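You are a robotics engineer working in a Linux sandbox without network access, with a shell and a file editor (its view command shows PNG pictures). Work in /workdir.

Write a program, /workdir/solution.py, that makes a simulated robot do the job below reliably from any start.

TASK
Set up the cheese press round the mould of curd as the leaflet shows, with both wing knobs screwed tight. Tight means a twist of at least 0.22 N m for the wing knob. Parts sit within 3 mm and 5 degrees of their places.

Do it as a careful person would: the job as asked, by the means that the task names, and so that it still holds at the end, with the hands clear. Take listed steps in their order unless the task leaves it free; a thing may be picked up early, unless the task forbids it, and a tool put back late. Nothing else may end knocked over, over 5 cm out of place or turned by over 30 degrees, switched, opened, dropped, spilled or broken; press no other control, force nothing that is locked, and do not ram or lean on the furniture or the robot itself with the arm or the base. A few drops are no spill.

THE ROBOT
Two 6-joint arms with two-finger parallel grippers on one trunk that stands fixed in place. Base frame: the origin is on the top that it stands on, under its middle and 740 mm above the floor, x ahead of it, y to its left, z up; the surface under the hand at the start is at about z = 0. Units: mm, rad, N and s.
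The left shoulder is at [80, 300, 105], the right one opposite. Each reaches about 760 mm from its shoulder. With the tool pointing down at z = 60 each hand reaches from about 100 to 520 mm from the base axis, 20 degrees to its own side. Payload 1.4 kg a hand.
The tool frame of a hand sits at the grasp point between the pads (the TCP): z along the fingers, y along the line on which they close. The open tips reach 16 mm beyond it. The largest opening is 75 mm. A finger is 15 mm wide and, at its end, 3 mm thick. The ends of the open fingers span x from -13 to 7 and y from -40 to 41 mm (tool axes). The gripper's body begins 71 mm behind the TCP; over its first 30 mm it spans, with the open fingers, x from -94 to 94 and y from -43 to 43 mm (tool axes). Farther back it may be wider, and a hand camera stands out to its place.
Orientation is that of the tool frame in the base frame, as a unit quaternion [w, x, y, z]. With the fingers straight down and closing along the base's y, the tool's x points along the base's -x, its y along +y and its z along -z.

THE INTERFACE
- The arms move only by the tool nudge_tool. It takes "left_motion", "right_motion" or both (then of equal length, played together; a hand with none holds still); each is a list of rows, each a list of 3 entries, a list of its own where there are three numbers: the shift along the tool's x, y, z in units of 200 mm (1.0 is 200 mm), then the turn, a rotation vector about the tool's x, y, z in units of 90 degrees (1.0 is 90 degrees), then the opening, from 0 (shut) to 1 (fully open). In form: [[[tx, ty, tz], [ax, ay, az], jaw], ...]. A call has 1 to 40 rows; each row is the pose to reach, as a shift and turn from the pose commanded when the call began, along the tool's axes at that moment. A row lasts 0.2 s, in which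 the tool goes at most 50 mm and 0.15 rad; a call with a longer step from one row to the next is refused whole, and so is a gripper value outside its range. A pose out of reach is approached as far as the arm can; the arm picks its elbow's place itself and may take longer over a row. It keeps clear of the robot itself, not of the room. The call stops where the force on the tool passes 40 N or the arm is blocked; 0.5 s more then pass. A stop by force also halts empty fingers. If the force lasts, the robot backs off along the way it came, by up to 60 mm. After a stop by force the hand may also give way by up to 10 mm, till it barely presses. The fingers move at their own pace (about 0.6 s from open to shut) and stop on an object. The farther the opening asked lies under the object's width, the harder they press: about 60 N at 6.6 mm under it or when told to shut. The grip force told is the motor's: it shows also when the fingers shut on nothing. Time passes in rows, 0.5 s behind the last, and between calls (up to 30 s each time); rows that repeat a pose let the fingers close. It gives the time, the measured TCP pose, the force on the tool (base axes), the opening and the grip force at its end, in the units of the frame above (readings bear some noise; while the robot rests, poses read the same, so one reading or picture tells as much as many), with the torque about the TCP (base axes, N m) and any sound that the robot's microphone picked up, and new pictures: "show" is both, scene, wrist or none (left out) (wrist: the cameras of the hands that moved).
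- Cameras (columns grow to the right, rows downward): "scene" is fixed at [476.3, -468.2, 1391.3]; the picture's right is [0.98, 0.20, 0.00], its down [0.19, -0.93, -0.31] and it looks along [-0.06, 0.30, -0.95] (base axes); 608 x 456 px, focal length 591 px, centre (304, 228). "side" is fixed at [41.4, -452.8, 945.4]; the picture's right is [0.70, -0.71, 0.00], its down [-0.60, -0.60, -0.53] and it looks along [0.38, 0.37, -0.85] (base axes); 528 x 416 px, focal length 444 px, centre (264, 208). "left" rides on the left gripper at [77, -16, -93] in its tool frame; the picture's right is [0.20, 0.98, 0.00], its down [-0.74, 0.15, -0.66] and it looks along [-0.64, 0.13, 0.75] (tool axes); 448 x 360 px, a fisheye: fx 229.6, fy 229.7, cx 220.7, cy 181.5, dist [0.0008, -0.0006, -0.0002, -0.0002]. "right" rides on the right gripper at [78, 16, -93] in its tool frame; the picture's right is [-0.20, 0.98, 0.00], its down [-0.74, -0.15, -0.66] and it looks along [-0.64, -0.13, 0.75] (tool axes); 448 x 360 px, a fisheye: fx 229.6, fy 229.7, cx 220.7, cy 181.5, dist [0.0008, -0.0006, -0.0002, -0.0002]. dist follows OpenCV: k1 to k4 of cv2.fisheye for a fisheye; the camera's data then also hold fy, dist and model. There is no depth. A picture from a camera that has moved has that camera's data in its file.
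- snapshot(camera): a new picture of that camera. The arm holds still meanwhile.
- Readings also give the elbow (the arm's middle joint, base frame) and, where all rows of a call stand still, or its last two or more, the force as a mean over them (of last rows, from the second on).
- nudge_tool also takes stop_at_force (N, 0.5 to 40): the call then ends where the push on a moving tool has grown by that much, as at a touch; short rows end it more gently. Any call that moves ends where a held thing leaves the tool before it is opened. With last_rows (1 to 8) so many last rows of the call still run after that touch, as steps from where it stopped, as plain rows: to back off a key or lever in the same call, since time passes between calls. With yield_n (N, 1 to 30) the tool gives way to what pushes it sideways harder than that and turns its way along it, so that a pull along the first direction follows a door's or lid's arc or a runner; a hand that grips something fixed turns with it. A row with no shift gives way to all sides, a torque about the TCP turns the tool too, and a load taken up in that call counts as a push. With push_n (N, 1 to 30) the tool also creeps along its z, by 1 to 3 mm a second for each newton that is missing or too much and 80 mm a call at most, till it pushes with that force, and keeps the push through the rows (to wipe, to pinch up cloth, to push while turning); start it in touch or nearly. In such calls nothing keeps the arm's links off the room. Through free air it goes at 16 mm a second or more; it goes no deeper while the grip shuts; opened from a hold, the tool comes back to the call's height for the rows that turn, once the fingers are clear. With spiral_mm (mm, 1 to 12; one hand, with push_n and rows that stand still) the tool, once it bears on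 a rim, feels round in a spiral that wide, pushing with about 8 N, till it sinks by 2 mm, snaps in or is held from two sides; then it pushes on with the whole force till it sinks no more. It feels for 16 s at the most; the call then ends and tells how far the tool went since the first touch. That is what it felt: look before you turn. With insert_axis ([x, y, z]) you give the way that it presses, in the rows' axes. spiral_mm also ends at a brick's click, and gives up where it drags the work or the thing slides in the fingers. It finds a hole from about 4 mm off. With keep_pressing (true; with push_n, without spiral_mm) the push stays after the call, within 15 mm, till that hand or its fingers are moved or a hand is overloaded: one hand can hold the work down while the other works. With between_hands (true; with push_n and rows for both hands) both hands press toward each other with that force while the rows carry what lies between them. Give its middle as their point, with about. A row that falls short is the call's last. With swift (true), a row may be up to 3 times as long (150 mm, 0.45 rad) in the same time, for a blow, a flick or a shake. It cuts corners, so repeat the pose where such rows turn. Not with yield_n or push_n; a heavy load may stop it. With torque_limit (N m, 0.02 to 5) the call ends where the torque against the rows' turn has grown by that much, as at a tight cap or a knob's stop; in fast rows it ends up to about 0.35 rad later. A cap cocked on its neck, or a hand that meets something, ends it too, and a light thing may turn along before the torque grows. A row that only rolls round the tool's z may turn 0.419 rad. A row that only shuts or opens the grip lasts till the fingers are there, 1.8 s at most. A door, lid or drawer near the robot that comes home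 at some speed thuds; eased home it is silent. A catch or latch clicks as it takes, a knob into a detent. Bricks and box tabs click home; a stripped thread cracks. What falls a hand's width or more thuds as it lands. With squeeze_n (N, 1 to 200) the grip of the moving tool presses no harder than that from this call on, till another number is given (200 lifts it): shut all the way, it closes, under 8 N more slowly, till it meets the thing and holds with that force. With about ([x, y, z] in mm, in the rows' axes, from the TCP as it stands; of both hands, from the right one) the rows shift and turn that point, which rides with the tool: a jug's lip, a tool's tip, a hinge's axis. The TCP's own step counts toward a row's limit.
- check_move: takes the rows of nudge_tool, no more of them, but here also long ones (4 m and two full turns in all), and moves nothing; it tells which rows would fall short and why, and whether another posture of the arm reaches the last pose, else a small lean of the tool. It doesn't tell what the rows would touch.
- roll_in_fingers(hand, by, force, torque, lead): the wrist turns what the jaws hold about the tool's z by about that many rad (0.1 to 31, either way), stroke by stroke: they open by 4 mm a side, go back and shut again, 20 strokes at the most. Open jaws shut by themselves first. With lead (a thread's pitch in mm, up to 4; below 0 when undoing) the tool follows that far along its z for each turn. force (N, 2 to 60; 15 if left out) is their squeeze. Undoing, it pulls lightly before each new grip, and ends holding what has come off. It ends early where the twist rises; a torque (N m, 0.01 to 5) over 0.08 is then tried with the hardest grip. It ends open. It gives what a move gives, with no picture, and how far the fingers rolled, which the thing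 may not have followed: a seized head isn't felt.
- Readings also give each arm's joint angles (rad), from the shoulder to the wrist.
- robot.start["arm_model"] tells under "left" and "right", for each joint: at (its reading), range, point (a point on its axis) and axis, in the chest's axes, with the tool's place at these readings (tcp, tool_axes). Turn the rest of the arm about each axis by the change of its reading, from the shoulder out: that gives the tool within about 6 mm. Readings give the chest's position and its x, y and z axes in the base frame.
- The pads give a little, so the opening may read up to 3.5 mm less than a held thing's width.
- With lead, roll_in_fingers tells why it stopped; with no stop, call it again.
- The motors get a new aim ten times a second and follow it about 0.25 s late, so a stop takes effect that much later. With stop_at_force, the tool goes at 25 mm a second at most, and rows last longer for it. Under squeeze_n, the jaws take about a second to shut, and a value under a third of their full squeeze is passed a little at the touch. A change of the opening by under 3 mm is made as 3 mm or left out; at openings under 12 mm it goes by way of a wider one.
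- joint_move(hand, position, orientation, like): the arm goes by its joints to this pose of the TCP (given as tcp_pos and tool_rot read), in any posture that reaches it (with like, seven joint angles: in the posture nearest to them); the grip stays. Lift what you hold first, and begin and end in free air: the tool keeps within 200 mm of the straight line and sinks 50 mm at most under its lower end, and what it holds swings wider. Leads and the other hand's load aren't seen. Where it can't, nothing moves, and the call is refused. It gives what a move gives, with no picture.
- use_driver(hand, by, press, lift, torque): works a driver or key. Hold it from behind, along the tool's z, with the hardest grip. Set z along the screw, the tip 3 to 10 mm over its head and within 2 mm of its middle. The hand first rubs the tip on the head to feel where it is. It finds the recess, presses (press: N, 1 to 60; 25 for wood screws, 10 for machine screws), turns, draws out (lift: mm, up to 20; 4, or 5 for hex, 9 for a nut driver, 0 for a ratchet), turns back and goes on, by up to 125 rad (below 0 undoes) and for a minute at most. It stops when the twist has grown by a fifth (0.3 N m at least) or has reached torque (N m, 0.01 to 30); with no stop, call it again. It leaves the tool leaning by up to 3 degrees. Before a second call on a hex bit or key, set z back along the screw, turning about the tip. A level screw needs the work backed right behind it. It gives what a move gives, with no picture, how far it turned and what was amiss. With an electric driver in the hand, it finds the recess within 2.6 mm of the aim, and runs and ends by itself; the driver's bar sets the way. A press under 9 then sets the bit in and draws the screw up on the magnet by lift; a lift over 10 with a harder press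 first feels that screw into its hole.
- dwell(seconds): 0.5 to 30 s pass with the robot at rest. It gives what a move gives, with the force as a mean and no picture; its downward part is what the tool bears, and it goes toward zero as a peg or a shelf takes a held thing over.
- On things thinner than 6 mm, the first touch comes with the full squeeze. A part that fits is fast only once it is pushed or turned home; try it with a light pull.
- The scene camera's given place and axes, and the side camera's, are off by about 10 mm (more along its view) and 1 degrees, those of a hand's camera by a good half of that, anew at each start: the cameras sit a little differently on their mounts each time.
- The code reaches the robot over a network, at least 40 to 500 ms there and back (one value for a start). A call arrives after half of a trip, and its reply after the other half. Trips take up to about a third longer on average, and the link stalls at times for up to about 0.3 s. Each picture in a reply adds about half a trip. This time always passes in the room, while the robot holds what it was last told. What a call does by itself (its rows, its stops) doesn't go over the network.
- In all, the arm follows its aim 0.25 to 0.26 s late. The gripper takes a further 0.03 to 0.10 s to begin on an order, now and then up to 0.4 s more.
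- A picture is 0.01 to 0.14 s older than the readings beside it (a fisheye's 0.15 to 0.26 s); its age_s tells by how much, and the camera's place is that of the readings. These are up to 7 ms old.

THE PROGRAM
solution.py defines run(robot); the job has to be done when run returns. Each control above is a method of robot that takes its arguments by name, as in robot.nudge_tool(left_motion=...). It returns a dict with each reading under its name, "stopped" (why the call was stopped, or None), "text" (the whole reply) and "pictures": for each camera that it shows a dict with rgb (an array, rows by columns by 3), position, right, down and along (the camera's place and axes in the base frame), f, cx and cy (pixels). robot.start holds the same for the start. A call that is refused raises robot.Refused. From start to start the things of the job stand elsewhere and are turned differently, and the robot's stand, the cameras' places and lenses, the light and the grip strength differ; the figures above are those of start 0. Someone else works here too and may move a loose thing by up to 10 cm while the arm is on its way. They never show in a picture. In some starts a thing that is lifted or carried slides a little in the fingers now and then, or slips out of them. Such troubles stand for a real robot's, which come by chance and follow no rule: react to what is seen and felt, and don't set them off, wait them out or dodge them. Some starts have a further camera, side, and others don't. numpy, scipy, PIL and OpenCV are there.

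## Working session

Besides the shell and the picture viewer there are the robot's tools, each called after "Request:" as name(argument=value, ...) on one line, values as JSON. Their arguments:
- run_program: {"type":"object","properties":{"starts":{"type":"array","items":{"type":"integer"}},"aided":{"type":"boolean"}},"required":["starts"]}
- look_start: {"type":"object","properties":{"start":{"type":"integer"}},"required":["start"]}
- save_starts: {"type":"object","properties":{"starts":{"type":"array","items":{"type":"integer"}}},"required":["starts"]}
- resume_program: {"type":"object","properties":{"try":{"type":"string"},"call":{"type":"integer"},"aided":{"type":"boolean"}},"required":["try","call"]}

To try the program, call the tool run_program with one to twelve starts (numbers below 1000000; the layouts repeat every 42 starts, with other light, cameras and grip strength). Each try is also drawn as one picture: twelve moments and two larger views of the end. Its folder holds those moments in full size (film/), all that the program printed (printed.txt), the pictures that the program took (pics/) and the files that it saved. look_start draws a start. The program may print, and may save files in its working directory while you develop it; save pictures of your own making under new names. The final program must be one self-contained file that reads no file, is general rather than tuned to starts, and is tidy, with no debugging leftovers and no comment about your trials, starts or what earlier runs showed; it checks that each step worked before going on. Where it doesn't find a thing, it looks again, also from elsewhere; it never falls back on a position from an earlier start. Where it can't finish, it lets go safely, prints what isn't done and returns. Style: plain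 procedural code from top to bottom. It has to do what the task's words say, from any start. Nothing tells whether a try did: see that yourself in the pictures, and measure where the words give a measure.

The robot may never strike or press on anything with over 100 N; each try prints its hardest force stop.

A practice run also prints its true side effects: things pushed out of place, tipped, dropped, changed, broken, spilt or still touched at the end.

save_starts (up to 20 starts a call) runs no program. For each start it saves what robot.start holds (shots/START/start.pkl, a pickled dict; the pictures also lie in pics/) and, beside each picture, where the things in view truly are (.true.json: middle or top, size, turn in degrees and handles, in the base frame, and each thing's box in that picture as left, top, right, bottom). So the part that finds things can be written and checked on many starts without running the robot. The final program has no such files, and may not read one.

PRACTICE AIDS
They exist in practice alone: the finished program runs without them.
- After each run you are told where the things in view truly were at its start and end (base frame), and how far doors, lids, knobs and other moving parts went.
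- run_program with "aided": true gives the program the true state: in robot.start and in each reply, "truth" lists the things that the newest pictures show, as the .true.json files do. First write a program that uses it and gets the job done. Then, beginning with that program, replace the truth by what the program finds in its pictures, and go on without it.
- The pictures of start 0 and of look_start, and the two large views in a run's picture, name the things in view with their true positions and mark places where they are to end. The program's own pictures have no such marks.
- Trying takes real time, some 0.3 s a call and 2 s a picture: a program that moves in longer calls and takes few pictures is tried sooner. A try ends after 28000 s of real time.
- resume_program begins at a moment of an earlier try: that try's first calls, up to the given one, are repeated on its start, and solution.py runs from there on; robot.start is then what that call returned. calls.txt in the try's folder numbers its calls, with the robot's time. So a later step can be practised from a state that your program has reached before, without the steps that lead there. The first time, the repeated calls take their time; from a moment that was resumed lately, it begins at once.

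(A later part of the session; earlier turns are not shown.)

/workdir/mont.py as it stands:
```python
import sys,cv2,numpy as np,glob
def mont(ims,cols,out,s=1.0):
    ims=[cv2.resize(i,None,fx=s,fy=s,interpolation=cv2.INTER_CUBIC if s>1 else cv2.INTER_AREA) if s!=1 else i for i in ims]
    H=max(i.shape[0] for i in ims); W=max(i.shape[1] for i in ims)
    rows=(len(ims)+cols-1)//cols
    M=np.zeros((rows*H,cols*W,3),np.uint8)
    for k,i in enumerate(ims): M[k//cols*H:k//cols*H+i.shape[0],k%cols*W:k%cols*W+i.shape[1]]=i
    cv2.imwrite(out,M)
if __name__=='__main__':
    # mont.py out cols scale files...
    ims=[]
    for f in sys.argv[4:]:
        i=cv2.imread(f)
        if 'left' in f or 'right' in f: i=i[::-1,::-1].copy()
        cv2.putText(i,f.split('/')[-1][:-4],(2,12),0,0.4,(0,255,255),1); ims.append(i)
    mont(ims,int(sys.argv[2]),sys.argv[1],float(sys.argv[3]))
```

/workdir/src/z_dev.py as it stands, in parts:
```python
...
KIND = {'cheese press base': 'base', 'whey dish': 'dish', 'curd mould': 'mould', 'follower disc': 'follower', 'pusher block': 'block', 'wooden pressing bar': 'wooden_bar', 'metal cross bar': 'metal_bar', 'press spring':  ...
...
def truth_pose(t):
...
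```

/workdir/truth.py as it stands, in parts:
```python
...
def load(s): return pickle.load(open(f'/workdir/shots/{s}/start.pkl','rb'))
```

```bash
cd /workdir; W=190 ./lg 049_start0 | grep -v "look\|search\|sunk\|grip \|turned " | sed -n '1,150p'
```

```text
[1 rest [np.float64(0.37), np.float64(0.65)]
[8 survey {'base': 21, 'leaflet': 23, 'board': 25, 'dish': 18, 'mould': 11, 'follower': 14, 'block': 18, 'wooden_bar': 13, 'spring 1': 27, 'spring 2': 24, 'metal_bar': 17, 'washer 1': 25, 'w
[8 ===== set_base base checkpoint 8 cpu 18 wall 91 MB 320
[8 goal [545.82 81.35 -5.24] 153
[8 truth base [564, 102, 112] [0, 224] -7 0
[8 mine [581.72 90.3 -5.24] 171.3 base [581.72 90.3 -5.24] 171.3
[8 drag right 3.1 [-26.86 19.36 -0. ] z 94 tilt 68
[14 gap 7.7
[15 pull 3 [ 19.55 -15.01 2.9 ] [7.8, -3.5, 0.9]
[16 LAG [ 3.99 -0.23 1.2 2.33 -7.38 -0.68] clock: 47.2 left_tcp_pos: [145.4, 500.4, 240.9] left_tool_rot: [0.137, -0.528, 0.835, 0.071] left_contact_force: [1.1, 0.7, -1.7] left_torque: [-0.
[16 pull 4.5 [ 18.17 -14.18 1.72] [7.5, -5.8, 2]
[17 LAG [ 4.31 -0.48 1.12 2.36 -8.59 -0.24] clock: 49.5 left_tcp_pos: [145.4, 500.4, 241.1] left_tool_rot: [0.138, -0.528, 0.835, 0.071] left_contact_force: [0.5, 0.6, -0.8] left_torque: [-0
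[17 pull 6 [ 15.25 -12.2 2.26] [8, -3.9, 1.3]
[18 LAG [ 4.4 0.79 0.81 2.45 -9.69 0.16] clock: 51.6 left_tcp_pos: [145.1, 500.4, 241.2] left_tool_rot: [0.138, -0.528, 0.835, 0.071] left_contact_force: [0.1, 0.6, -1.3] left_torque: [0.05,
[18 pull 7.5 [10.49 -8.39 1.82] [7.4, -6.6, 3.7]
[19 LAG [ 4.33 0.97 0.59 1.85 -9.97 0.82] clock: 53.5 left_tcp_pos: [145.1, 500.4, 241.3] left_tool_rot: [0.138, -0.528, 0.835, 0.071] left_contact_force: [0.9, 0.2, -0.4] left_torque: [0.05
[19 pull 9 [ 3.13 -1.89 1.74] [5, -8.8, 3.4]
[20 LAG [ 2.95 1.01 0.57 1.53 -8.32 1.24] clock: 55 left_tcp_pos: [145.1, 500.4, 241.4] left_tool_rot: [0.138, -0.528, 0.835, 0.071] left_contact_force: [-0.1, 0.1, -1] left_mean force: [0.5
[23 truth base [542, 102, 112] [0, 224] -15 0
[23 mine [557.34 96.41 -3.12] 164 base [557.34 96.41 -3.12] 164
[23 drag right 4.2 [-17.98 -31.62 -2.11] z 114 tilt 68
[29 gap 7.6
[30 pull 3 [10.87 -6.44 4.16] [7.2, 4.9, -0.5]
[34 truth base [541, 81, 112] [0, 224] -26 0
[34 mine [558.11 77.86 -1.4 ] 152 base [558.11 77.86 -1.4 ] 152
[34 drag right 3.2 [-13.25 1.63 -3.93] z 94 tilt 68
[40 gap 7.7
[41 pull 3 [ 9.58 -3.17 5.25] [7.7, 0.9, 1.3]
[42 pull 4.5 [ 8.49 -2.46 4.76] [11.6, 1.9, 0]
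[43 pull 6 [ 7.6 -1.85 4.67] [10, -0.8, 0.8]
[44 LAG [ 3.72 -0.58 2.4 6.9 -7.54 0.43] clock: 95.5 left_tcp_pos: [145, 500.2, 242.9] left_tool_rot: [0.14, -0.527, 0.835, 0.073] left_contact_force: [0.5, 0.1, -0.4] left_torque: [0.06, -0
[44 pull 7.5 [ 6.9 -1.33 4.78] [11.8, -0.1, 1.7]
[45 LAG [ 4.12 -0.37 2.56 7.71 -8.97 0.69] clock: 97.2 left_tcp_pos: [145, 500.2, 243] left_tool_rot: [0.14, -0.527, 0.835, 0.073] left_contact_force: [1.1, 0, -0.6] left_torque: [-0.01, 0.0
[45 pull 9 [ 5.7 -0.92 4.39] [11.9, -0.9, 1.9]
[46 LAG [ 2.99 -0.31 2.31 6.1 -7.1 1.56] clock: 98.7 left_tcp_pos: [145, 500.2, 243] left_tool_rot: [0.141, -0.527, 0.835, 0.073] left_contact_force: [0.8, 0.5, 0.1] left_mean force: [0.37, 
[49 truth base [540, 81, 112] [0, 224] -25 0
[49 mine [554.52 75.81 -0.84] 154.1 base [554.52 75.81 -0.84] 154.1
[49 truth base [540, 81, 112] [0, 224] -25 0
[49 mine [554.52 75.81 -0.84] -25.9 base [554.52 75.81 -0.84] -25.9
[49 ===== fit dish checkpoint 49 cpu 25 wall 185 MB 320
[53 spout [ 0.78 0.17 85.65 0.8 ]
[53 plan dish left cost 6.46 tilt 0 [-58. 3.19 28.5 ] [[ 0. 0. 1.]
 275. 0.]]
[60 closed dish 2.5 [-0.18 -0.06 0.6 ]
[69 plan dish right cost 2.35 tilt 48 [-35.1 46.92 23.13] None
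[77 closed dish 2.5 [-2.67 0.61 0.72]
[78 SETBACK stopped in row 6 (right hand): the held thing left the tool; the commanded pose is now the measured one 
[93 spout [ 0.77 0. -175.78 0.95]
[93 plan dish left cost 2.89 tilt 48 [-21.76 54.41 23.13] None
[102 SETBACK stopped in row 2 (left hand): the force on the tool passed its limit at 40 N (the readings are from after the stop); the commanded pose is now the measured one 
[117 spout [ 0.75 0. -0.39 0.95]
[117 plan dish right cost 3.5 tilt 42 [-46.21 35.97 24.14] None
[130 closed dish 1.7 [-3.44 0.39 0.62]
[132 place dish cost 1.87 drop 0
[139 lined up 5.5 [[0.8, 0, 7.5]]
[139 belief - truth [-3. 4. 6.]
[143 lined up 1.8 [[0.3, -0.6, 6.2]]
[143 belief - truth [-1. -0. 0.]
[157 lined up 1.5 [[-0.4, 1.2, 7.1]]
[157 belief - truth [1. 1. 3.]
[163 spout [0.32 0.21 9.67 0.12]
[163 true up [[-1, 1.2, -1.9], [-1.2, 0.7, -1.6]]
[167 spout [ 0.31 0.22 10.09 0.35]
[167 true up [[-0.7, 0.5, 3.5], [-0.7, 0.5, 3.4]]
[171 spout [0.37 0.13 1.56 0.11]
[171 true up [[-0.9, 0.3, -1.9], [-1.1, -0.1, -1.6]]
[175 spout [0.32 0.21 9. 0.15]
[175 true up [[0.8, 0.1, 2], [0.9, 0.5, 1.6]]
[179 seated [1.84 1.12 0.7 ] [3.4, 1.6, 2.7]
[183 placed dish seen [0.64] [ 0.94 1.09 30. ] high 0 lean 0.8
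[186 spout [0.66 0.7 2.26 0.97]
[186 spout [0.66 0.7 2.26 0.97]
[188 spout [0.64 0.8 3.05 0.97]
[188 spout [0.64 0.8 3.05 0.97]
[190 spout [0.75 0.45 3.36 0.92]
[190 misfit 1.9 0.5 0.6 3.2
[201 closed dish 2.2 [-1.13 -0.97 0.24]
[203 spout [ 0.47 0.36 -9.07 -0.04]
[203 true up [[1.2, 1.8, -0.1], [-1.3, -3.6, 1.9]]
[207 spout [ 0.43 0.33 -9.98 -0.04]
[207 true up [[0.6, -1, 0], [0.7, -0.9, 1.7]]
[211 spout [ 0.4 0.33 -10.15 0.09]
[211 true up [[1.2, -0.5, 1.1], [1.4, -0, 1.6]]
[215 spout [ 0.46 0.38 -6.99 0.08]
[215 true up [[0.9, -0.9, 0.6], [1.1, -0.5, 0.4]]
[219 seated [ 2.03 -2.58 1.35] [-0.8, -1.1, 3.4]
[223 placed dish seen [0.64] [ 1.95 -1.05 31.63] high 1.6 lean 0.5
[227 spout [ 0.7 0.65 -0.73 0.96]
[227 spout [ 0.7 0.65 -0.73 0.96]
[229 spout [ 0.45 0.43 -4.01 0.61]
[229 spout [ 0.45 0.43 -4.01 0.61]
[231 spout [ 0.77 0.45 -0.63 0.95]
[231 misfit 2.5 1.7 0.4 1
[231 truth base [540, 81, 112] [0, 224] -25 0
[231 truth dish [544, 86, 41] [30, 51] 155 0
[231 mine [554.81 71.99 27.7 ] 153 base [554.83 74.62 -2.3 ] -25.9
[231 ===== fit mould checkpoint 231 cpu 46 wall 572 MB 320
[231 plan mould left cost 1.48 tilt 48 [ -4.53 -43. 66.39] None
[241 closed mould 4.6 [-2.24 -0.52 0.18]
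[243 place mould cost 0.57 drop 0
[250 lined up 5.8 [[-0.5, -0.6, 4]]
[250 belief - truth [ 2. 5. -1.]
[254 lined up 1.3 [[-1.2, -0.2, 6]]
[254 belief - truth [ 0. -1. 4.]
[259 true up [[1.2, -2.3, -1.2]]
[263 seated [-0.89 0.89 -1. ] [-2.5, 0.5, 2.1]
[267 placed mould seen [0.7] [ 0.78 -2.04 35.08] high 0.4 lean 0.3
[267 misfit 0.2 0.4 0.3 0
[267 misfit 0.2 0.4 0.3 0
[267 truth base [540, 81, 112] [0, 224] -25 0
[267 truth mould [539, 80, 70] [34, 106] -11 0
[267 mine [554.48 73.18 32.58] -12 base [554.77 75.48 -2.14] -26
[267 ===== fit follower checkpoint 267 cpu 49 wall 636 MB 320
[267 plan follower left cost 1.97 tilt 48 [-8.79 0. 31.39] None
[278 closed follower 41 [ 0.69 -0.06 -0.05]
[280 place follower cost 1.16 drop 0
[287 lined up 2.8 [[0.2, -1.3, 7.4]]
[287 belief - truth [4. 1. 6.]
[291 lined up 2 [[0.6, -1.7, 7.3]]
[291 belief - truth [ 2. -0. -0.]
[297 down 0.3 lean 0.3 [3.8, -2.4, -0.3]
[298 true up [[-0.3, -2.2, -1.4]]
[302 seated [0.21 0.19 0.25] [-0.7, -1.5, 4.4]
[306 placed follower seen [0.68] [-0.15 -1.4 80.24] high 0.3 lean 0.2
[306 misfit 0.2 0.3 0.2 0
[306 misfit 0.2 0.3 0.2 0
[306 truth base [540, 81, 112] [0, 224] -25 0
[306 truth follower [538, 80, 102] [79, 124] -42 0
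[306 mine [553.83 73.78 77.85] 17.4 base [554.81 75.23 -2.1 ] -26.2
[306 ===== fit block checkpoint 306 cpu 51 wall 713 MB 320
[306 plan block left cost 7.59 tilt 48 [-8.79 0. 19.39] None
[315 closed block 53.3 [-0.32 0.15 0.04]
[317 place block cost 1.89 drop 0
[324 lined up 2.2 [[0.3, -1.2, 4.2]]
[324 belief - truth [ 2. -0. -1.]
[330 true up [[-2.5, -2.4, 0.7]]
[334 seated [ 0.15 -2.33 1. ] [1.3, 1.9, 6.8]
[338 placed block seen [0.79] [ 0.2 -3.14 116.79] high 0.6 lean 0.3
[338 misfit 1.4 0.6 0.3 0
[338 misfit 1.4 0.6 0.3 0
[338 truth base [540, 81, 112] [0, 224] -25 0
[338 truth block [539, 77, 128] [115, 141] 123 0
[338 mine [553.12 71.68 114.35] -72.7 base [554.62 74.95 -1.82] -25.9
[338 ===== fit wooden_bar checkpoint 338 cpu 54 wall 789 MB 320
[338 plan wooden_bar left cost 6.65 tilt 46 [-33.38 0. 21.25] None
[349 closed wooden_bar 31.1 [-0.98 -0.35 0.06]
[351 place wooden_bar cost 5.41 drop 25
[358 lined up 8.3 [[-0.8, -0.7, 6.7], [-1, -1.2, 6.1]]
[358 belief - truth [-4. 6. 3.]
[362 lined up 2.3 [[-0.5, 0.2, 7.5], [-0.5, 0.2, 7.4]]
```

```bash
cd /workdir; cat > stack.py <<'E'
import sys,glob,pickle,numpy as np
from dev import *
import types
for run in sys.argv[1:]:
    last=None; print("==",run)
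    for f in sorted(glob.glob(f"runs/{run}/dbg/*.pkl")):
        d=load(f) if 'load' in globals() else None
        ts={KIND[t["name"]]:t for t in d["truth"]}
        if "base" not in ts: continue
        b=np.array(ts["base"]["centre"][:2],float); row={"base":(*b.astype(int).tolist(),ts["base"]["yaw"])}
        for k in ("dish","mould","follower","block"):
            if k in ts:
                o=truth_pose(ts[k])[:2,3]-b
                if np.hypot(*o)<12 and ts[k]["foot_top_z"][0]<dict(dish=31,mould=35,follower=80,block=116)[k]: row[k]=tuple(np.round(o).astype(int).tolist())
        if last is None or any(k not in last or np.abs(np.array(row[k])-last[k]).max()>1 for k in row):
            print(f[-14:-4],d["state"]["calls"],row); last={**(last or {}),**row}
E
cat ck.py dev.py | head -60
```

```text
from dev import *
def ck(run,n):
    c=pickle.load(open(f'/workdir/runs/{run}/ck/{n}.pkl','rb')); load_state(c['state']); return c
def why(name,top=6):
    """the best grasps with what limits them"""
    kind=kind_of(name); where=world(name); rows=[]
    for h in SIDE:
        for g in GRASPS[kind]:
            for sy in SYMMETRY[kind]:
                at=where@sy@g.T
                if at[2,2]>=0.2: continue
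                tools=np.array([at@shift(0,0,-b) for b in (0,22,60)]); qs=joints_for(h,tools); room=joint_room(qs).min()
                if room<0: continue
                rows.append((clearance(h,qs,wary_balls(h,opening_for(g.width)),[name],[(kind,where)],False,12).min(),h,at,qs,g,room))
    rows.sort(key=lambda r:-r[0])
    for c,h,at,qs,g,room in rows[:top]:
        b=wary_balls(h,opening_for(g.width)); al=things()
        each={o:round(clearance(h,qs,b,[x for x in al if x!=o],(),False,12).min(),1) for o in al+[None]}
        print(h,round(c,1),'room',round(room,2),'tcp',at[:3,3].round(),'z',at[:3,2].round(2),'w',g.width,{o:v for o,v in each.items() if v<each[None] or o is None})
import sys,glob,pickle,json,time,os
sys.path.insert(0,'/workdir')
_files=[f for f in sorted(glob.glob('/workdir/src/[a-z]_*.py'))]
for _f in _files: exec(compile(open(_f).read(),_f,'exec'))
from mont import mont
np.set_printoptions(precision=2,suppress=True,linewidth=170)
def all_truth(s,extra=()):
    import truth as tr
    out=tr.truth(s%42 if s!=60 else 60)
    for t in extra:
        if not any(o['name']==t['name'] and np.linalg.norm(np.array(o['centre'])-t['centre'])<3 for o in out): out.append(t)
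    return out
def clear():
    frames.clear(); arms.clear(); belief.cov=np.zeros((0,0))
def put_truth(things,sig=(0.4,0.2,0.1*DEG,0.4*DEG)):
    names=[]
    for t in things:
        k=KIND[t['name']]
        if k not in MODELS or 3<t['tilt']<60: continue
        n=k if k not in('spring','washer','knob') else f"{k} {1+sum(x.startswith(k) for x in names)}"
        if n in names: continue
        put(n,truth_pose(t),sig,None,k); names.append(n)
    return names
def read_q(r,h):
    w,x,y,z=r[h+'_tool_rot']; T=pose(Rotation.from_quat([x,y,z,w]).as_matrix(),r[h+'_tcp_pos']); return ik(h,T)
def campose(p): 
    U,_,V=np.linalg.svd(np.array([p['right'],p['down'],p['along']]).T); return pose(U@V,p['position'])
DEV.offline=True
def load_look(f):
    d=pickle.load(open(f,'rb')); load_state(d['state']); belief.cov=belief.cov.astype(float)
    p=dict(d['picture']); p['rgb']=cv2.imdecode(p['rgb'],1); v=make_view(d['camera'],p); v.picture=p
    return v,d
```

```bash
cd /workdir; sed -i "s/d=load(f) if 'load' in globals() else None/d=pickle.load(open(f,'rb'))/" stack.py; ./py stack.py 049_start0 049_start15 049_start17 049_start4 2>&1 | cut -c1-170
```

```text
== 049_start0
/001_scene 1 {'base': (564, 102, -7.0)}
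/015_right 22 {'base': (542, 102, -15.0)}
/019_right 33 {'base': (541, 81, -26.0)}
/071_right 163 {'base': (540, 81, -25.0), 'dish': (-2, 1)}
/075_right 183 {'base': (540, 81, -25.0), 'dish': (1, 1)}
/082_right 207 {'base': (540, 81, -25.0), 'dish': (2, -1)}
g/095_left 259 {'base': (540, 81, -25.0), 'dish': (1, -2), 'mould': (0, -3)}
g/096_left 267 {'base': (540, 81, -25.0), 'dish': (-1, -1), 'mould': (-1, -1)}
g/103_left 298 {'base': (540, 81, -25.0), 'dish': (-1, -1), 'mould': (-3, -2)}
g/104_left 306 {'base': (540, 81, -25.0), 'dish': (-1, -1), 'mould': (-2, -1), 'follower': (-2, -1)}
g/110_left 330 {'base': (540, 81, -25.0), 'dish': (-1, -1), 'mould': (-3, -2), 'follower': (-3, -3), 'block': (-3, -4)}
g/111_left 338 {'base': (540, 81, -25.0), 'dish': (-1, -1), 'mould': (-2, -3), 'follower': (-1, -3), 'block': (-1, -4)}
/228_right 876 {'base': (542, 79, -26.0), 'dish': (-2, -1), 'mould': (-2, -3), 'follower': (-1, -3), 'block': (-1, -4)}
/245_right 992 {'base': (542, 78, -25.0), 'dish': (0, -1), 'mould': (-1, -2), 'follower': (0, -3), 'block': (0, -4)}
/284_right 1228 {'base': (543, 78, -25.0), 'dish': (-2, -2), 'mould': (-1, -3), 'follower': (-1, -3), 'block': (-1, -4)}
== 049_start15
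/001_scene 1 {'base': (438, 144, -84.0)}
g/027_left 41 {'base': (438, 144, -84.0), 'dish': (-1, -1)}
g/028_left 45 {'base': (438, 144, -84.0), 'dish': (1, -2)}
g/038_left 82 {'base': (438, 144, -84.0), 'dish': (-2, 0)}
g/040_left 88 {'base': (438, 144, -84.0), 'dish': (0, -1)}
g/041_left 93 {'base': (438, 144, -84.0), 'dish': (2, -2)}
g/049_left 129 {'base': (438, 144, -84.0), 'dish': (1, -2), 'mould': (1, -2)}
/056_right 157 {'base': (438, 144, -84.0), 'dish': (1, -2), 'mould': (1, -3), 'follower': (1, -2)}
g/063_left 182 {'base': (438, 144, -84.0), 'dish': (1, -2), 'mould': (1, -3), 'follower': (1, -2), 'block': (2, -2)}
/076_right 248 {'base': (437, 144, -84.0), 'dish': (2, -2), 'mould': (2, -2), 'follower': (3, -2), 'block': (3, -2)}
/121_right 453 {'base': (433, 146, -85.0), 'dish': (2, -1), 'mould': (2, -2), 'follower': (3, -2), 'block': (3, -2)}
g/175_left 827 {'base': (435, 145, -85.0), 'dish': (2, -1), 'mould': (1, -2), 'follower': (2, -2), 'block': (3, -2)}
== 049_start17
/001_scene 1 {'base': (496, 94, 178.0)}
/015_right 21 {'base': (488, 99, 175.0)}
g/019_left 34 {'base': (486, 73, 161.0)}
g/047_left 88 {'base': (485, 73, 161.0), 'dish': (0, -2)}
g/049_left 95 {'base': (485, 73, 161.0), 'dish': (-1, 0)}
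/054_right 112 {'base': (485, 73, 161.0), 'dish': (2, 1)}
/058_right 131 {'base': (485, 73, 161.0), 'dish': (-1, -1)}
g/062_left 146 {'base': (485, 73, 161.0), 'dish': (2, 0)}
g/074_left 196 {'base': (485, 73, 161.0), 'dish': (1, 0), 'mould': (2, 0)}
g/075_left 204 {'base': (485, 73, 161.0), 'dish': (1, 0), 'mould': (0, 1)}
g/082_left 235 {'base': (485, 73, 161.0), 'dish': (1, 0), 'mould': (0, 1), 'follower': (0, 0)}
g/093_left 281 {'base': (485, 73, 161.0), 'dish': (1, 0), 'mould': (0, 1), 'follower': (0, 0), 'block': (1, 0)}
g/135_left 481 {'base': (485, 72, 161.0), 'dish': (1, 2), 'mould': (0, 2), 'follower': (0, 1), 'block': (0, 1)}
/164_right 622 {'base': (485, 70, 160.0), 'dish': (1, 1), 'mould': (0, 1), 'follower': (0, 0), 'block': (0, 1)}
/166_right 637 {'base': (486, 68, 159.0), 'dish': (1, 1), 'mould': (0, 2), 'follower': (-1, 1), 'block': (0, 2)}
/168_right 651 {'base': (486, 66, 158.0), 'dish': (1, 1), 'mould': (0, 1), 'follower': (0, 0), 'block': (0, 1)}
/171_right 674 {'base': (486, 64, 157.0), 'dish': (2, 1), 'mould': (0, 1), 'follower': (0, 0), 'block': (0, 1)}
/173_right 688 {'base': (486, 61, 155.0), 'dish': (1, 1), 'mould': (1, 1), 'follower': (0, 0), 'block': (1, 1)}
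/176_right 710 {'base': (487, 58, 153.0), 'dish': (0, 0), 'mould': (0, 1), 'follower': (-1, 0), 'block': (0, 1)}
/178_right 724 {'base': (487, 55, 152.0), 'dish': (1, 1), 'mould': (0, 1), 'follower': (-1, 0), 'block': (0, 1)}
/181_right 745 {'base': (487, 53, 151.0), 'dish': (1, 0), 'mould': (0, 0), 'follower': (-1, -1), 'block': (0, 0)}
/183_right 760 {'base': (487, 51, 150.0), 'dish': (1, 0), 'mould': (0, 1), 'follower': (-1, 0), 'block': (0, 1)}
g/211_left 961 {'base': (487, 50, 150.0), 'dish': (1, 2), 'mould': (0, 2), 'follower': (-1, 2), 'block': (0, 2)}
g/225_left 1178 {'base': (486, 52, 149.0), 'dish': (2, 1), 'mould': (0, 2), 'follower': (0, 1), 'block': (0, 1)}
== 049_start4
/001_scene 1 {'base': (549, 174, 176.0)}
g/020_left 32 {'base': (549, 174, 176.0), 'dish': (-1, 1)}
g/027_left 55 {'base': (549, 174, 176.0), 'dish': (-1, -1)}
g/035_left 87 {'base': (549, 174, 176.0), 'dish': (0, -3)}
g/036_left 91 {'base': (549, 174, 176.0), 'dish': (0, -1)}
g/037_left 95 {'base': (549, 174, 176.0), 'dish': (-1, 3)}
g/038_left 101 {'base': (549, 174, 176.0), 'dish': (-1, 1)}
g/063_left 144 {'base': (549, 174, 176.0), 'dish': (-1, 1), 'mould': (-2, 2)}
g/072_left 186 {'base': (549, 174, 176.0), 'dish': (-1, 2), 'mould': (-2, 3), 'follower': (-2, 2)}
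g/078_left 206 {'base': (549, 175, 176.0), 'dish': (-1, 1), 'mould': (-3, 2), 'follower': (-3, 1), 'block': (-2, 1)}
g/147_left 556 {'base': (549, 175, 176.0), 'dish': (-1, 1), 'mould': (-2, 2), 'follower': (-1, 1), 'block': (-1, 1)}
g/216_left 948 {'base': (551, 175, 175.0), 'dish': (-2, 1), 'mould': (-2, 2), 'follower': (-1, 1), 'block': (-1, 0)}
```

```bash
cd /workdir; sed -n '1,57p' src/c_models.py
```

```text
# ---------------------------------------------------------------- the parts and the hand
# Each part's frame lies in the middle of its foot, as it stands in the press.

ROD_X, ROD_TOP, PLATE_TOP, RING_TOP = 95.0, 222.4, 30.0, 37.1
DISH_FLOOR, CURD_TOP, FOLLOWER_BOSS = 4.0, 45.0, 36.0
FINGER = np.array([  # z, then the front and back x, then the inner and outer y
    (16, 5.1, -5.4, 0.15, 2.55), (13, 5.0, -8.3, 0.1, 3.15), (0, 5.0, -20, 0.3, 5.2), (-20, 5.2, -38, 1.5, 10.65),
    (-38, 5.15, -55.2, 2.65, 18.5), (-52, 4.7, -91, 3.6, 24.7), (-62, 4, -91, 4.6, 25.1)])
WING = [(6.4, 0.5), (6.4, 23.2), (23.5, 23.2), (23.5, 9.9), (6.8, 0.5)]


def finger(side):
    rings = [[(x, side * y, z) for x in (front, back) for y in (inner, outer)] for z, front, back, inner, outer in FINGER]
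    ridges = [line(a, b) for k in range(5) for a, b in list(zip(rings[k], rings[k + 1]))[:4 if k < 4 else 2]]
    end = [line(rings[0][i], rings[0][j]) for i, j in ((0, 1), (1, 3), (3, 2), (2, 0))]
    return model(drawn(*ridges, *end), *[hull(sum(rings[i:j + 1], []), 0) for i, j in ((0, 2), (2, 3), (3, 4), (4, 6))])


def rod(x):
    return [tube(3.8, PLATE_TOP, ROD_TOP - 1.8, x=x, weights=(0, 1, 0)), tube(3.8, ROD_TOP - 1.8, ROD_TOP, x=x, top=2.6, weights=(0, 1, 1)),
            tube(7, PLATE_TOP, 36.3, x=x, weights=(0.5, 0.5, 0.5))]


def pegs(x):
    return [tube(7.5, 9.7, 20, x=x, y=-28), tube(3.5, 20, 26, x=x, y=-28), tube(3.5, 9.7, 26, x=x, y=28.2)]


def bar(half_width, height, holes):
    """A bar, whose ends and holes count for more than its long edges."""
    shape = model(box((-115, 115), (-half_width, half_width), (0, height)), drawn(*[circle(r, z, x) for x, r in holes for z in (0, height)]))
    shape.edges[:, 7] = np.where(np.abs(shape.edges[:, 3]) > 0.9999, 0.6, 1.8)
    return shape


SPOUT = model(box((-9.7, 9.7), (-76.2, -59), (16.5, 17.7)), *[box((9.7 * s, 10.5 * s), (-76.2, -59), (16.5, 20.1)) for s in (-1, 1)])
MODELS = dict(
    base=model(box((-125, 125), (-75, 75), (6.5, PLATE_TOP), 0.6), hoop(63.9, 34.1, 4.4), *rod(-ROD_X), *rod(ROD_X)),
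    dish=model(tube(58.7, 0, 19.8, 55.5, top=60), tube(57.7, 0, DISH_FLOOR, weights=(0, 0, 0)), hoop(48.4, 6.1, 5.7, 0.5), (SPOUT.solids, [])),
    mould=model(tube(45.4, 0, 72, 41.7), tube(41.7, 0, CURD_TOP, weights=(0, 0, 0.3))),
    follower=model(tube(41.7, 0, 7.5), tube(21.3, 7.5, FOLLOWER_BOSS), tube(6, FOLLOWER_BOSS, 45, weights=(0.5, 0.5, 0.5))),
    block=model(tube(28, 0, 25.6, 7.5)),
    wooden_bar=bar(16, 18.2, [(-ROD_X, 4.8), (ROD_X, 4.8)]),
    metal_bar=bar(14.5, 9.5, [(-ROD_X, 4.7), (0, 5.3), (ROD_X, 4.7)]),
    spring=model(tube(10.5, 0, 38.1, 4.6)),
    washer=model(tube(12.7, 0, 4.8, 5.4)),
    pin=model(tube(5.1, 0, 69), tube(8.7, 69, 85)),
    knob=model(tube(9.2, 0, 13.4, 4.6), *[hull([(s * x, y, z) for x, z in WING for y in (-3.9, 3.9)]) for s in (-1, 1)]),
    board=model(box((-100, 100), (-55, 55), (0, 9.7)), tube(11.8, 9.7, 35, 5.5, 75, 28.2), *pegs(-75), *pegs(-25)),
    rest=model(*[box((x - 6.5, x + 6.5), (-54, 54), (0, 13.5)) for x in (-54, 54)], box((-54, 54), (-8, 8), (0, 5))),
    leaflet=model(hull([(x, y, z) for x in (-210, 210) for y, z in ((-96, 0), (96, 0), (39, 265))])),
    finger_a=finger(1),
    finger_b=finger(-1),
    palm=model(box((-96, 4), (-44, 44), (-82, -62.5), 0), tube(28, -190, -82, x=-44, weights=(0, 0, 0))),
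)
HEIGHT = {kind: shape.corners[:, 2].max() for kind, shape in MODELS.items()}
```

```bash
cd /workdir; W=150 ./lg 049_start17 '^.5[89][0-9] ' | grep -v "look" | sed -n '1,62p'; cat mv.py
```

```text
[581 turned 67 0.07 [0.05, 0.05, 0.04] [-4.2, -2.3, -0.4]
[593 grip right 18.9 len 12 tilt 90 roll -10 askew -2 gap 6.9 b485,72,0/161 k575,40,220/23
[595 turned 12 0.09 [0.35, -0.12, 0.05] [-4.5, -4.2, -0.6]
[601 grip right 49.5 len 76 tilt 90 roll -10 askew 14 gap 7 b485,72,0/161 k575,40,220/11
[603 turned 75 0.08 [0.13, 0.02, 0.06] [-3.3, -2.7, 0.1]
[609 grip right 18.6 len 76 tilt 90 roll -10 askew 26 gap 6.8 b485,71,0/160 k574,39,219/-64
[611 turned 75 0.07 [0.06, 0.2, 0.04] [-2.6, -3.1, 0.1]
[617 grip right 48.2 len 76 tilt 90 roll -10 askew 25 gap 6.5 b485,71,0/160 k574,38,219/-157
[619 turned 75 0.1 [0.09, 0.06, 0.07] [-3.9, -4.3, -1.2]
[625 grip right 18.9 len 76 tilt 90 roll -10 askew 37 gap 6.3 b485,70,0/160 k574,37,219/127
[627 turned 75 0.08 [0.07, 0, 0.06] [-1.7, -1.7, 0.8]
[632 grip right 48.4 len 76 tilt 90 roll -10 askew 24 gap 6 b485,69,0/159 k574,36,219/22
[634 turned 76 0.09 [0.08, 0.02, 0.07] [-1.8, -2.5, -0.1]
[639 grip right 18.9 len 76 tilt 90 roll -10 askew 36 gap 5.9 b486,68,0/159 k574,34,218/-54
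[641 turned 76 0.07 [0.18, 0.24, 0.06] [-3.8, -1.9, 0.1]
[646 grip right 48.4 len 76 tilt 90 roll -10 askew 23 gap 5.4 b486,67,0/158 k574,32,218/-158
[648 turned 76 0.06 [0.16, 0.05, 0.05] [-2.4, -1.9, -0.4]
[653 grip right 18.7 len 76 tilt 90 roll -10 askew 36 gap 5.3 b486,66,0/158 k574,30,218/126
[655 turned 76 0.1 [0.08, 0.25, 0.08] [-1.4, -2.3, 0.5]
[661 grip right 48.1 len 76 tilt 90 roll -10 askew 24 gap 4.9 b486,65,0/157 k574,29,217/22
[663 turned 76 0.04 [0.11, 0.1, 0.03] [-3.4, -2.6, 0.1]
[669 grip right 18.3 len 76 tilt 90 roll -10 askew 37 gap 4.7 b486,65,0/157 k573,28,217/-53
[671 turned 76 0.06 [0.01, 0.12, 0.04] [-2.8, -2.8, -0.2]
[676 grip right 48.4 len 76 tilt 90 roll -10 askew 23 gap 4.4 b486,64,0/157 k573,26,217/-158
[678 turned 76 0.03 [0.07, 0.07, 0.03] [-2.4, -1.3, -0.6]
[683 grip right 18.7 len 76 tilt 90 roll -10 askew 36 gap 4.2 b486,63,0/156 k573,24,216/126
[685 turned 76 0.06 [0.18, 0.05, 0.04] [-3.4, -2.8, -0.1]
[691 grip right 48.4 len 76 tilt 90 roll -10 askew 23 gap 3.9 b486,61,0/155 k573,21,216/22
[693 turned 76 0.06 [0.14, 0.04, 0.04] [-5.2, -3.7, 0]
[698 grip right 18.5 len 76 tilt 90 roll -10 askew 37 gap 3.6 b486,61,0/155 k572,20,216/-54
[700 turned 76 0.05 [0.14, -0.01, 0.04] [-1.7, -1.7, 0]
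[705 grip right 48.4 len 76 tilt 90 roll -10 askew 23 gap 3.3 b487,60,0/154 k572,18,215/-158
[707 turned 76 0.07 [0.13, 0.12, 0.06] [-1.7, -1.3, -0.4]
[712 grip right 18.6 len 76 tilt 90 roll -10 askew 37 gap 3.2 b487,58,0/153 k572,16,215/126
[714 turned 76 0.05 [0.26, 0.37, 0.03] [-0.4, -1.8, -0.1]
[719 grip right 48.4 len 76 tilt 90 roll -10 askew 23 gap 2.8 b487,57,0/153 k571,13,215/22
[721 turned 76 0.07 [0.09, -0.05, 0.06] [-1.8, -2.4, 0.5]
[726 grip right 18.7 len 76 tilt 90 roll -10 askew 36 gap 2.6 b487,55,0/152 k571,11,215/-54
[728 turned 76 0.06 [0.17, -0.02, 0.04] [-2.4, -2.7, 0.5]
[733 grip right 48.4 len 76 tilt 90 roll -10 askew 22 gap 2.2 b487,54,0/152 k570,9,214/-159
[735 turned 76 0.08 [0.12, 0.07, 0.07] [-2.9, -2.3, 0.1]
[740 grip right 18.7 len 76 tilt 90 roll -10 askew 37 gap 1.9 b487,54,0/151 k570,8,214/126
[742 turned 76 0.08 [0.15, 0.17, 0.06] [-2.3, -2.3, 0]
[747 grip right 48.4 len 76 tilt 90 roll -10 askew 22 gap 1.7 b487,53,0/151 k569,6,214/22
[749 turned 76 0.09 [0.13, 0.03, 0.08] [-1.2, -1.6, -0.7]
[755 grip right 18.1 len 76 tilt 90 roll -10 askew 37 gap 1.4 b487,52,0/150 k569,5,213/-54
[757 turned 76 0.04 [0.08, -0.02, 0.03] [-1.2, -1.3, 0.1]
[763 grip right 48.2 len 76 tilt 90 roll -10 askew 23 gap 1.1 b487,51,0/150 k569,4,213/-158
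[765 turned 75 0.12 [-0.04, -0.13, 0.11] [-1.9, -1.5, -0.3]
[770 grip right 17.9 len 76 tilt 90 roll -10 askew 37 gap 0.9 b487,51,0/150 k569,3,213/128
[772 turned 75 0.09 [0.18, 0.14, 0.08] [-1.2, -1.2, -0.3]
[773 total 1897
[775 truth base [487, 51, 112] [0, 224] 150 0
[775 truth knob [569, 3, 225] [213, 237] 128 0
[775 mine [574.95 -4.48 210.97] 13.4 base [491.64 44.01 -1.82] -30.4
[775 ===== fit knob 2 checkpoint 775 cpu 95 wall 1938 MB 319
[775 plan knob 2 right cost 6.53 tilt 90 [ 0. 11.95 18.89] [[ 0.71 -0.71 0. ]
 -41.8 9.17]]
[782 closed knob 2 47.1 [-0.3 -0.75 1.18]
[792 plan knob 2 right cost 2.28 tilt 72 [ -0. -11.95 18.9 ] None
[802 closed knob 2 47.8 [-0.75 -1.89 1.65]
[804 place knob 2 cost 0.48 drop 0
from dev import *
def moves(run):
    f=open(f'/workdir/runs/{run}/moves.pkl','rb')
    while 1:
        try: yield pickle.load(f)
        except EOFError: return
if __name__=='__main__':
    a,b=map(int,sys.argv[2].split('-'))
    for m in moves(sys.argv[1]):
        if a<=m['call']<=b:
            h=m['hand']; A,B,C=fk(h,m['q0']),fk(h,m['q']),fk(h,m['rows'][-1])
            print(m['call'],h[0],len(m['rows']),'moved',(B-A)[:3,3].round(1),'turn',(rotvec(B[:3,:3]@A[:3,:3].T)/DEG).round(1),'cmd-q',((m['rows'][-1]-m['q'])/DEG).round(1),'F',m['force'],'T',m['torque'],m['stopped'] or '')
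```

```bash
cd /workdir; W=170 ./lg 049_start5 '= fit wooden_bar' | sed -n '1,135p' | grep -v "search" | cut -c1-170
```

```text
[281 ===== fit wooden_bar checkpoint 281 cpu 48 wall 589 MB 319
[281 plan wooden_bar left cost 9.08 tilt 30 [57.06 4.79 17.53] None
[284 look 80 left 6 {'wooden_bar': 0.61}
[286 look 81 left 5 {'wooden_bar': 0.6}
[289 closed wooden_bar 36 [-0.6 0.19 1.02]
[291 look 82 left 4 {'wooden_bar': 0.69}
[291 place wooden_bar cost 2.81 drop 40
[293 look 83 left 8 {'wooden_bar': 0.74}
[295 look 84 left 8 {'base': 0.57, 'wooden_bar': 0.73}
[298 lined up 1.2 [[-0.4, -0.7, 9.1], [-0.3, -0.7, 8.1]]
[298 belief - truth [ 1. 2. -1.]
[302 sunk [[1.1, -1.4, 3.7], [1.3, -1.4, 0.8]] [0.5, -1, 3.1]
[303 sunk [[-1.2, 0.8, 0.3], [0.1, 0.8, 0.7]] [1.2, -1, 3.7]
[304 sunk [[0.3, -1.3, 2.5], [0.5, -1.3, 0.6]] [0.5, 1, 2.3]
[305 sunk [[-0.5, 2.2, -3.9], [-0.8, 2.2, -2.2]] [1.4, 0.6, 1.2]
[306 sunk [[-1.9, 1.7, -8.2], [-1.9, 1.7, -7]] [-0.4, 1.1, -0.6]
[307 down 11 lean 1.8 [1.1, 0.6, 2.6]
[308 look 85 left 8 {'wooden_bar': 0.68}
[311 down 10 lean 1.6 [-2.3, 1.8, 6]
[312 look 86 left 7 {'wooden_bar': 0.65}
[315 down 9.4 lean 1.6 [-3.1, 1.6, 5.1]
[316 look 87 left 7 {'wooden_bar': 0.73}
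[319 down 9.1 lean 1.3 [-1.9, 0.4, 5.2]
[320 look 88 left 8 {'wooden_bar': 0.65}
[323 down 8.8 lean 1.2 [0.3, -1.8, 3.4]
[324 look 89 left 6 {'wooden_bar': 0.62}
[327 seated [-4.86 0.49 40.22] [1.3, -1.7, 0.1]
[331 look 90 left 9 {'wooden_bar': 0.77}
[331 placed wooden_bar seen [0.77] [ 2.71 9.75 140.95] high -0.5 lean 0.7
[331 misfit 0 -0.5 0.7 0
[331 misfit 0 -0.5 0.7 0
[331 truth base [394, 92, 112] [0, 224] -87 0
[331 truth wooden_bar [383, 91, 150] [141, 160] -94 0
[331 mine [399.35 87.99 139.42] 85.2 base [409.17 85.54 -2.06] 91.5
[331 ===== fit spring 1 checkpoint 331 cpu 54 wall 754 MB 319
[331 plan spring 1 left cost 1.22 tilt 42 [-8.1 0. 28.34] None
[333 look 91 left 5 {'spring 1': 0.81}
[335 look 92 left 4 {'spring 1': 0.67}
[338 closed spring 1 21 [ 0.31 -0.13 0.5 ]
[340 look 93 left 3 {'spring 1': 0.66}
[340 place spring 1 cost 0.46 drop 0
[342 look 94 left 5 {'spring 1': 0.61}
[344 look 95 left 5 {'base': 0.52, 'spring 1': 0.64}
[347 lined up 1.7 [[0.6, 0.8, 7.1]]
[347 belief - truth [5. 2. 2.]
[350 sunk [[0.8, -0.4, -7.9]] [1.6, -0.2, 1.5]
[351 down 0.6 lean 0.1 [1.7, -0.8, 1.9]
[352 down 1 lean 0.2 [1.2, -0.7, 1.1]
[353 down 0.8 lean 0.2 [0.9, -0.4, 2.5]
[354 down -0.5 lean 0.1 [1.6, -0.5, 1.2]
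[355 seated [ 2.66 0.89 -2.42] [1.5, 0, 1.9]
[359 look 96 left 9 {'spring 1': 0.6}
[359 placed spring 1 seen [0.6] [ 94.05 -1.63 159.43] high -0.5 lean 0.2
[359 misfit 0 -0.5 0.2 0
[359 misfit 0 -0.5 0.2 0
[359 truth base [394, 92, 112] [0, 224] -87 0
[359 truth spring [390, 186, 178] [159, 197] -50 1
[359 mine [406.49 179.71 157.89] -12.3 base [408.59 85.67 -2. ] 92.3
[359 ===== fit spring 2 checkpoint 359 cpu 56 wall 807 MB 319
[359 plan spring 2 left cost 2.14 tilt 42 [-8.1 0. 28.34] None
[361 look 97 left 1 {'spring 2': 0.75}
[363 look 98 left 1 {'spring 2': 0.67}
[366 closed spring 2 20.6 [0.99 0.99 0.95]
[368 look 99 left 1 {'spring 2': 0.69}
[368 place spring 2 cost 0.67 drop 0
[370 look 100 left 3 {'spring 2': 0.71}
[372 look 101 left 3 {'base': 0.66, 'spring 2': 0.7}
[375 lined up 4.5 [[-0.6, -0.6, 4.8]]
[375 belief - truth [ 3. 1. -7.]
[376 look 102 left 3 {'base': 0.68, 'spring 2': 0.72}
[377 lined up 1.6 [[0, -0.5, 5.9]]
[377 belief - truth [ 2. -1. 0.]
[381 sunk [[0.3, -1.1, -6.6]] [2.7, -1.7, 1.8]
[382 down 0.8 lean 0.4 [1.4, -1.7, 0.9]
[383 down 0.6 lean 0.2 [2, -1.3, 0.9]
[384 down -0.1 lean 0.1 [1.4, -3.2, 1.4]
[385 down 12.8 lean 1.5 [1.2, -0.8, 3.9]
[386 look 103 left 3 {'spring 2': 0.65}
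[389 seated [ 3.22 -2.62 -1.1 ] [0.4, -0.5, 2.6]
[393 look 104 left 5 {'spring 2': 0.58}
[393 placed spring 2 seen [0.58] [-95.76 -1.15 160.57] high 0.6 lean 1.5
[393 misfit 0 0.6 1.5 0
[393 misfit 0 0.6 1.5 0
[393 truth base [394, 92, 112] [0, 224] -87 0
[393 truth spring [390, 186, 179] [160, 198] -50 0
[393 truth spring [399, -3, 179] [159, 198] 34 2
[393 mine [414.79 -10.28 158. ] -42.8 base [409.91 85.37 -1.98] 92.2
[393 ===== fit metal_bar checkpoint 393 cpu 58 wall 880 MB 319
[393 plan metal_bar left cost 6.87 tilt 34 [-7.78 0. 10.91] [[ 0. 0. 1. ]
 84.94 158. ]]
[395 look 105 left 9 {'metal_bar': 0.85}
[397 look 106 left 9 {'metal_bar': 0.69}
[400 closed metal_bar 27.6 [-0.78 0.32 0.66]
[402 look 107 left 9 {'metal_bar': 0.65}
[404 look 108 left 8 {'metal_bar': 0.59}
[410 plan metal_bar right cost 2.5 tilt 90 [55.8 12.5 4.75] None
[413 look 109 right 9 {'metal_bar': 0.79}
[415 look 110 right 9 {'metal_bar': 0.6}
[418 closed metal_bar 9.4 [-0.5 -1.25 0.08]
[420 look 111 right 10 {'metal_bar': 0.58}
[420 place metal_bar cost 1.08 drop 0
[422 look 112 right 7 {'metal_bar': 0.55}
[424 look 113 right 7 {'base': 0.63, 'metal_bar': 0.59}
[427 lined up 4.3 [[-0.1, -0.5, 8], [-0, -0.6, 6.1]]
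[427 belief - truth [-0. 2. -4.]
[428 look 114 right 8 {'base': 0.61, 'metal_bar': 0.59}
[431 lined up 1.1 [[-0.3, -0.7, 5.3], [0.4, -0.7, 6.2]]
[431 belief - truth [3. 1. 2.]
[435 sunk [[-0.2, -1.4, 0.8], [0.2, -1.4, 2.5]] [-0.4, 0.5, 2.6]
[436 sunk [[0.4, 0.5, 0.1], [-1.3, 0.4, 3.1]] [0.6, 1.5, 1.5]
[437 sunk [[0.1, 2, 2.8], [-1.7, 2, 3.7]] [2.7, 4.2, 1.9]
[438 sunk [[-0.2, 2, 0.7], [-1.8, 1.9, 4.1]] [1.5, 3.4, 1.1]
[439 sunk [[-0.4, 0.9, 2.3], [-1.7, 0.9, 4.2]] [1.7, 4, -1]
[442 look 115 right 8 {'base': 0.6, 'metal_bar': 0.62}
[445 lined up 8.7 [[-0.7, -0.1, 6.4], [-0.4, -0.1, 6.2]]
[445 belief - truth [ 1. -0. -2.]
[446 look 116 right 8 {'base': 0.57, 'metal_bar': 0.61}
[449 lined up 1 [[0, -0.8, 6.4], [0.5, -0.8, 5]]
[449 belief - truth [6. 2. 2.]
[453 sunk [[-0.4, -0.3, 2.3], [-0, -0.3, 3.1]] [0.5, 1.1, 2.5]
[454 sunk [[0.3, 1.2, 3], [-0.8, 1.2, 3.5]] [0.5, 0.9, 2.8]
[455 sunk [[-1.5, 1.1, 3.9], [-1.6, 1.1, 4.6]] [1.3, 3, 2.2]
[456 sunk [[-1.7, 0.9, 3.9], [-2, 0.9, 4.8]] [2, 3.5, 1.1]
[457 sunk [[-1.1, 1.2, 3.9], [-1.4, 1.2, 4.8]] [1.7, 4.4, 1.7]
[460 look 117 right 8 {'base': 0.57, 'metal_bar': 0.62}
[463 lined up 3.9 [[-0.1, 0.1, 6.8], [0, 0.1, 5]]
[463 belief - truth [ 7. 1. -1.]
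[464 look 118 right 8 {'base': 0.54, 'metal_bar': 0.62}
[467 lined up 1.1 [[-0.2, -0.7, 6.1], [0, -0.7, 6.6]]
[467 belief - truth [9. 2. 1.]
[471 sunk [[0.1, -1, 2], [-0.1, -1, 1.6]] [-0.2, 1.6, 2.1]
[472 sunk [[-0.5, 0.8, 1.9], [-1.9, 0.7, 2.4]] [-0.4, 0.1, 0.9]
[473 sunk [[-1.3, 1.1, 3.1], [-2.5, 1, 3]] [1.9, 4.7, 2.9]
[474 sunk [[-0.5, 1.6, 2.2], [-2.5, 1.5, 3.6]] [1.1, 4.6, 1.7]
[475 sunk [[-4, 0, -2.9], [-2.7, -0.1, 3.7]] [1.3, 4.6, -0.4]
```

```bash
cd /workdir; cat show.py zoom.py; ./py show.py 049_start5 84,85,86,88,89,90 1.4 3
```

```text
from dev import *
# show.py run ids [scale] [cols] [raw]
run=glob.glob(f'runs/{sys.argv[1]}*')[0]; ids=[]
for a in sys.argv[2].split(','): ids+=list(range(int(a.split('-')[0]),int(a.split('-')[-1])+1))
sc=float(sys.argv[3]) if len(sys.argv)>3 else 1.3; cols=int(sys.argv[4]) if len(sys.argv)>4 else 3; ims=[]
for i in ids:
    f=glob.glob(f'{run}/dbg/{i:03d}_*.pkl')
    if not f: continue
    v,d=load_look(f[0]); names=[n for n,fr in frames.items() if fr.kind and fr.kind!='palm'] if len(sys.argv)<6 else []
    im=draw(v,names,sc,v.picture['rgb'],colours={n:(0,0,255) for n,a in d['found'].items() if a<SEEN}); cv2.putText(im,os.path.basename(f[0])[:-4],(3,14),0,.5,(0,255,255)); ims.append(im)
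mont(ims,cols,'v/a.png')
from dev import *
# zoom.py run ids name [radius] [cols]: crops round a thing, raw over drawn
run=glob.glob(f'runs/{sys.argv[1]}*')[0]; ids=[]
for a in sys.argv[2].split(','): ids+=list(range(int(a.split('-')[0]),int(a.split('-')[-1])+1))
name=sys.argv[3]; r=int(sys.argv[4]) if len(sys.argv)>4 else 60; cols=int(sys.argv[5]) if len(sys.argv)>5 else 4; ims=[]
for i in ids:
    f=glob.glob(f'{run}/dbg/{i:03d}_*.pkl')
    if not f: continue
    v,d=load_look(f[0]); names=[n for n,fr in frames.items() if fr.kind and fr.kind!='palm']
    c=project(v,apply(inv(world(v.camera)),middle_of(name))); s=180/r
    a=draw(v,[],s,v.picture['rgb'],(c,r),0.6); b=draw(v,names,s,v.picture['rgb'],(c,r),0.6,colours={name:(0,0,255)})
    cv2.putText(a,os.path.basename(f[0])[:-4],(3,14),0,.5,(0,255,255)); ims.append(np.vstack([a,b]))
mont(ims,cols,'v/a.png')
```

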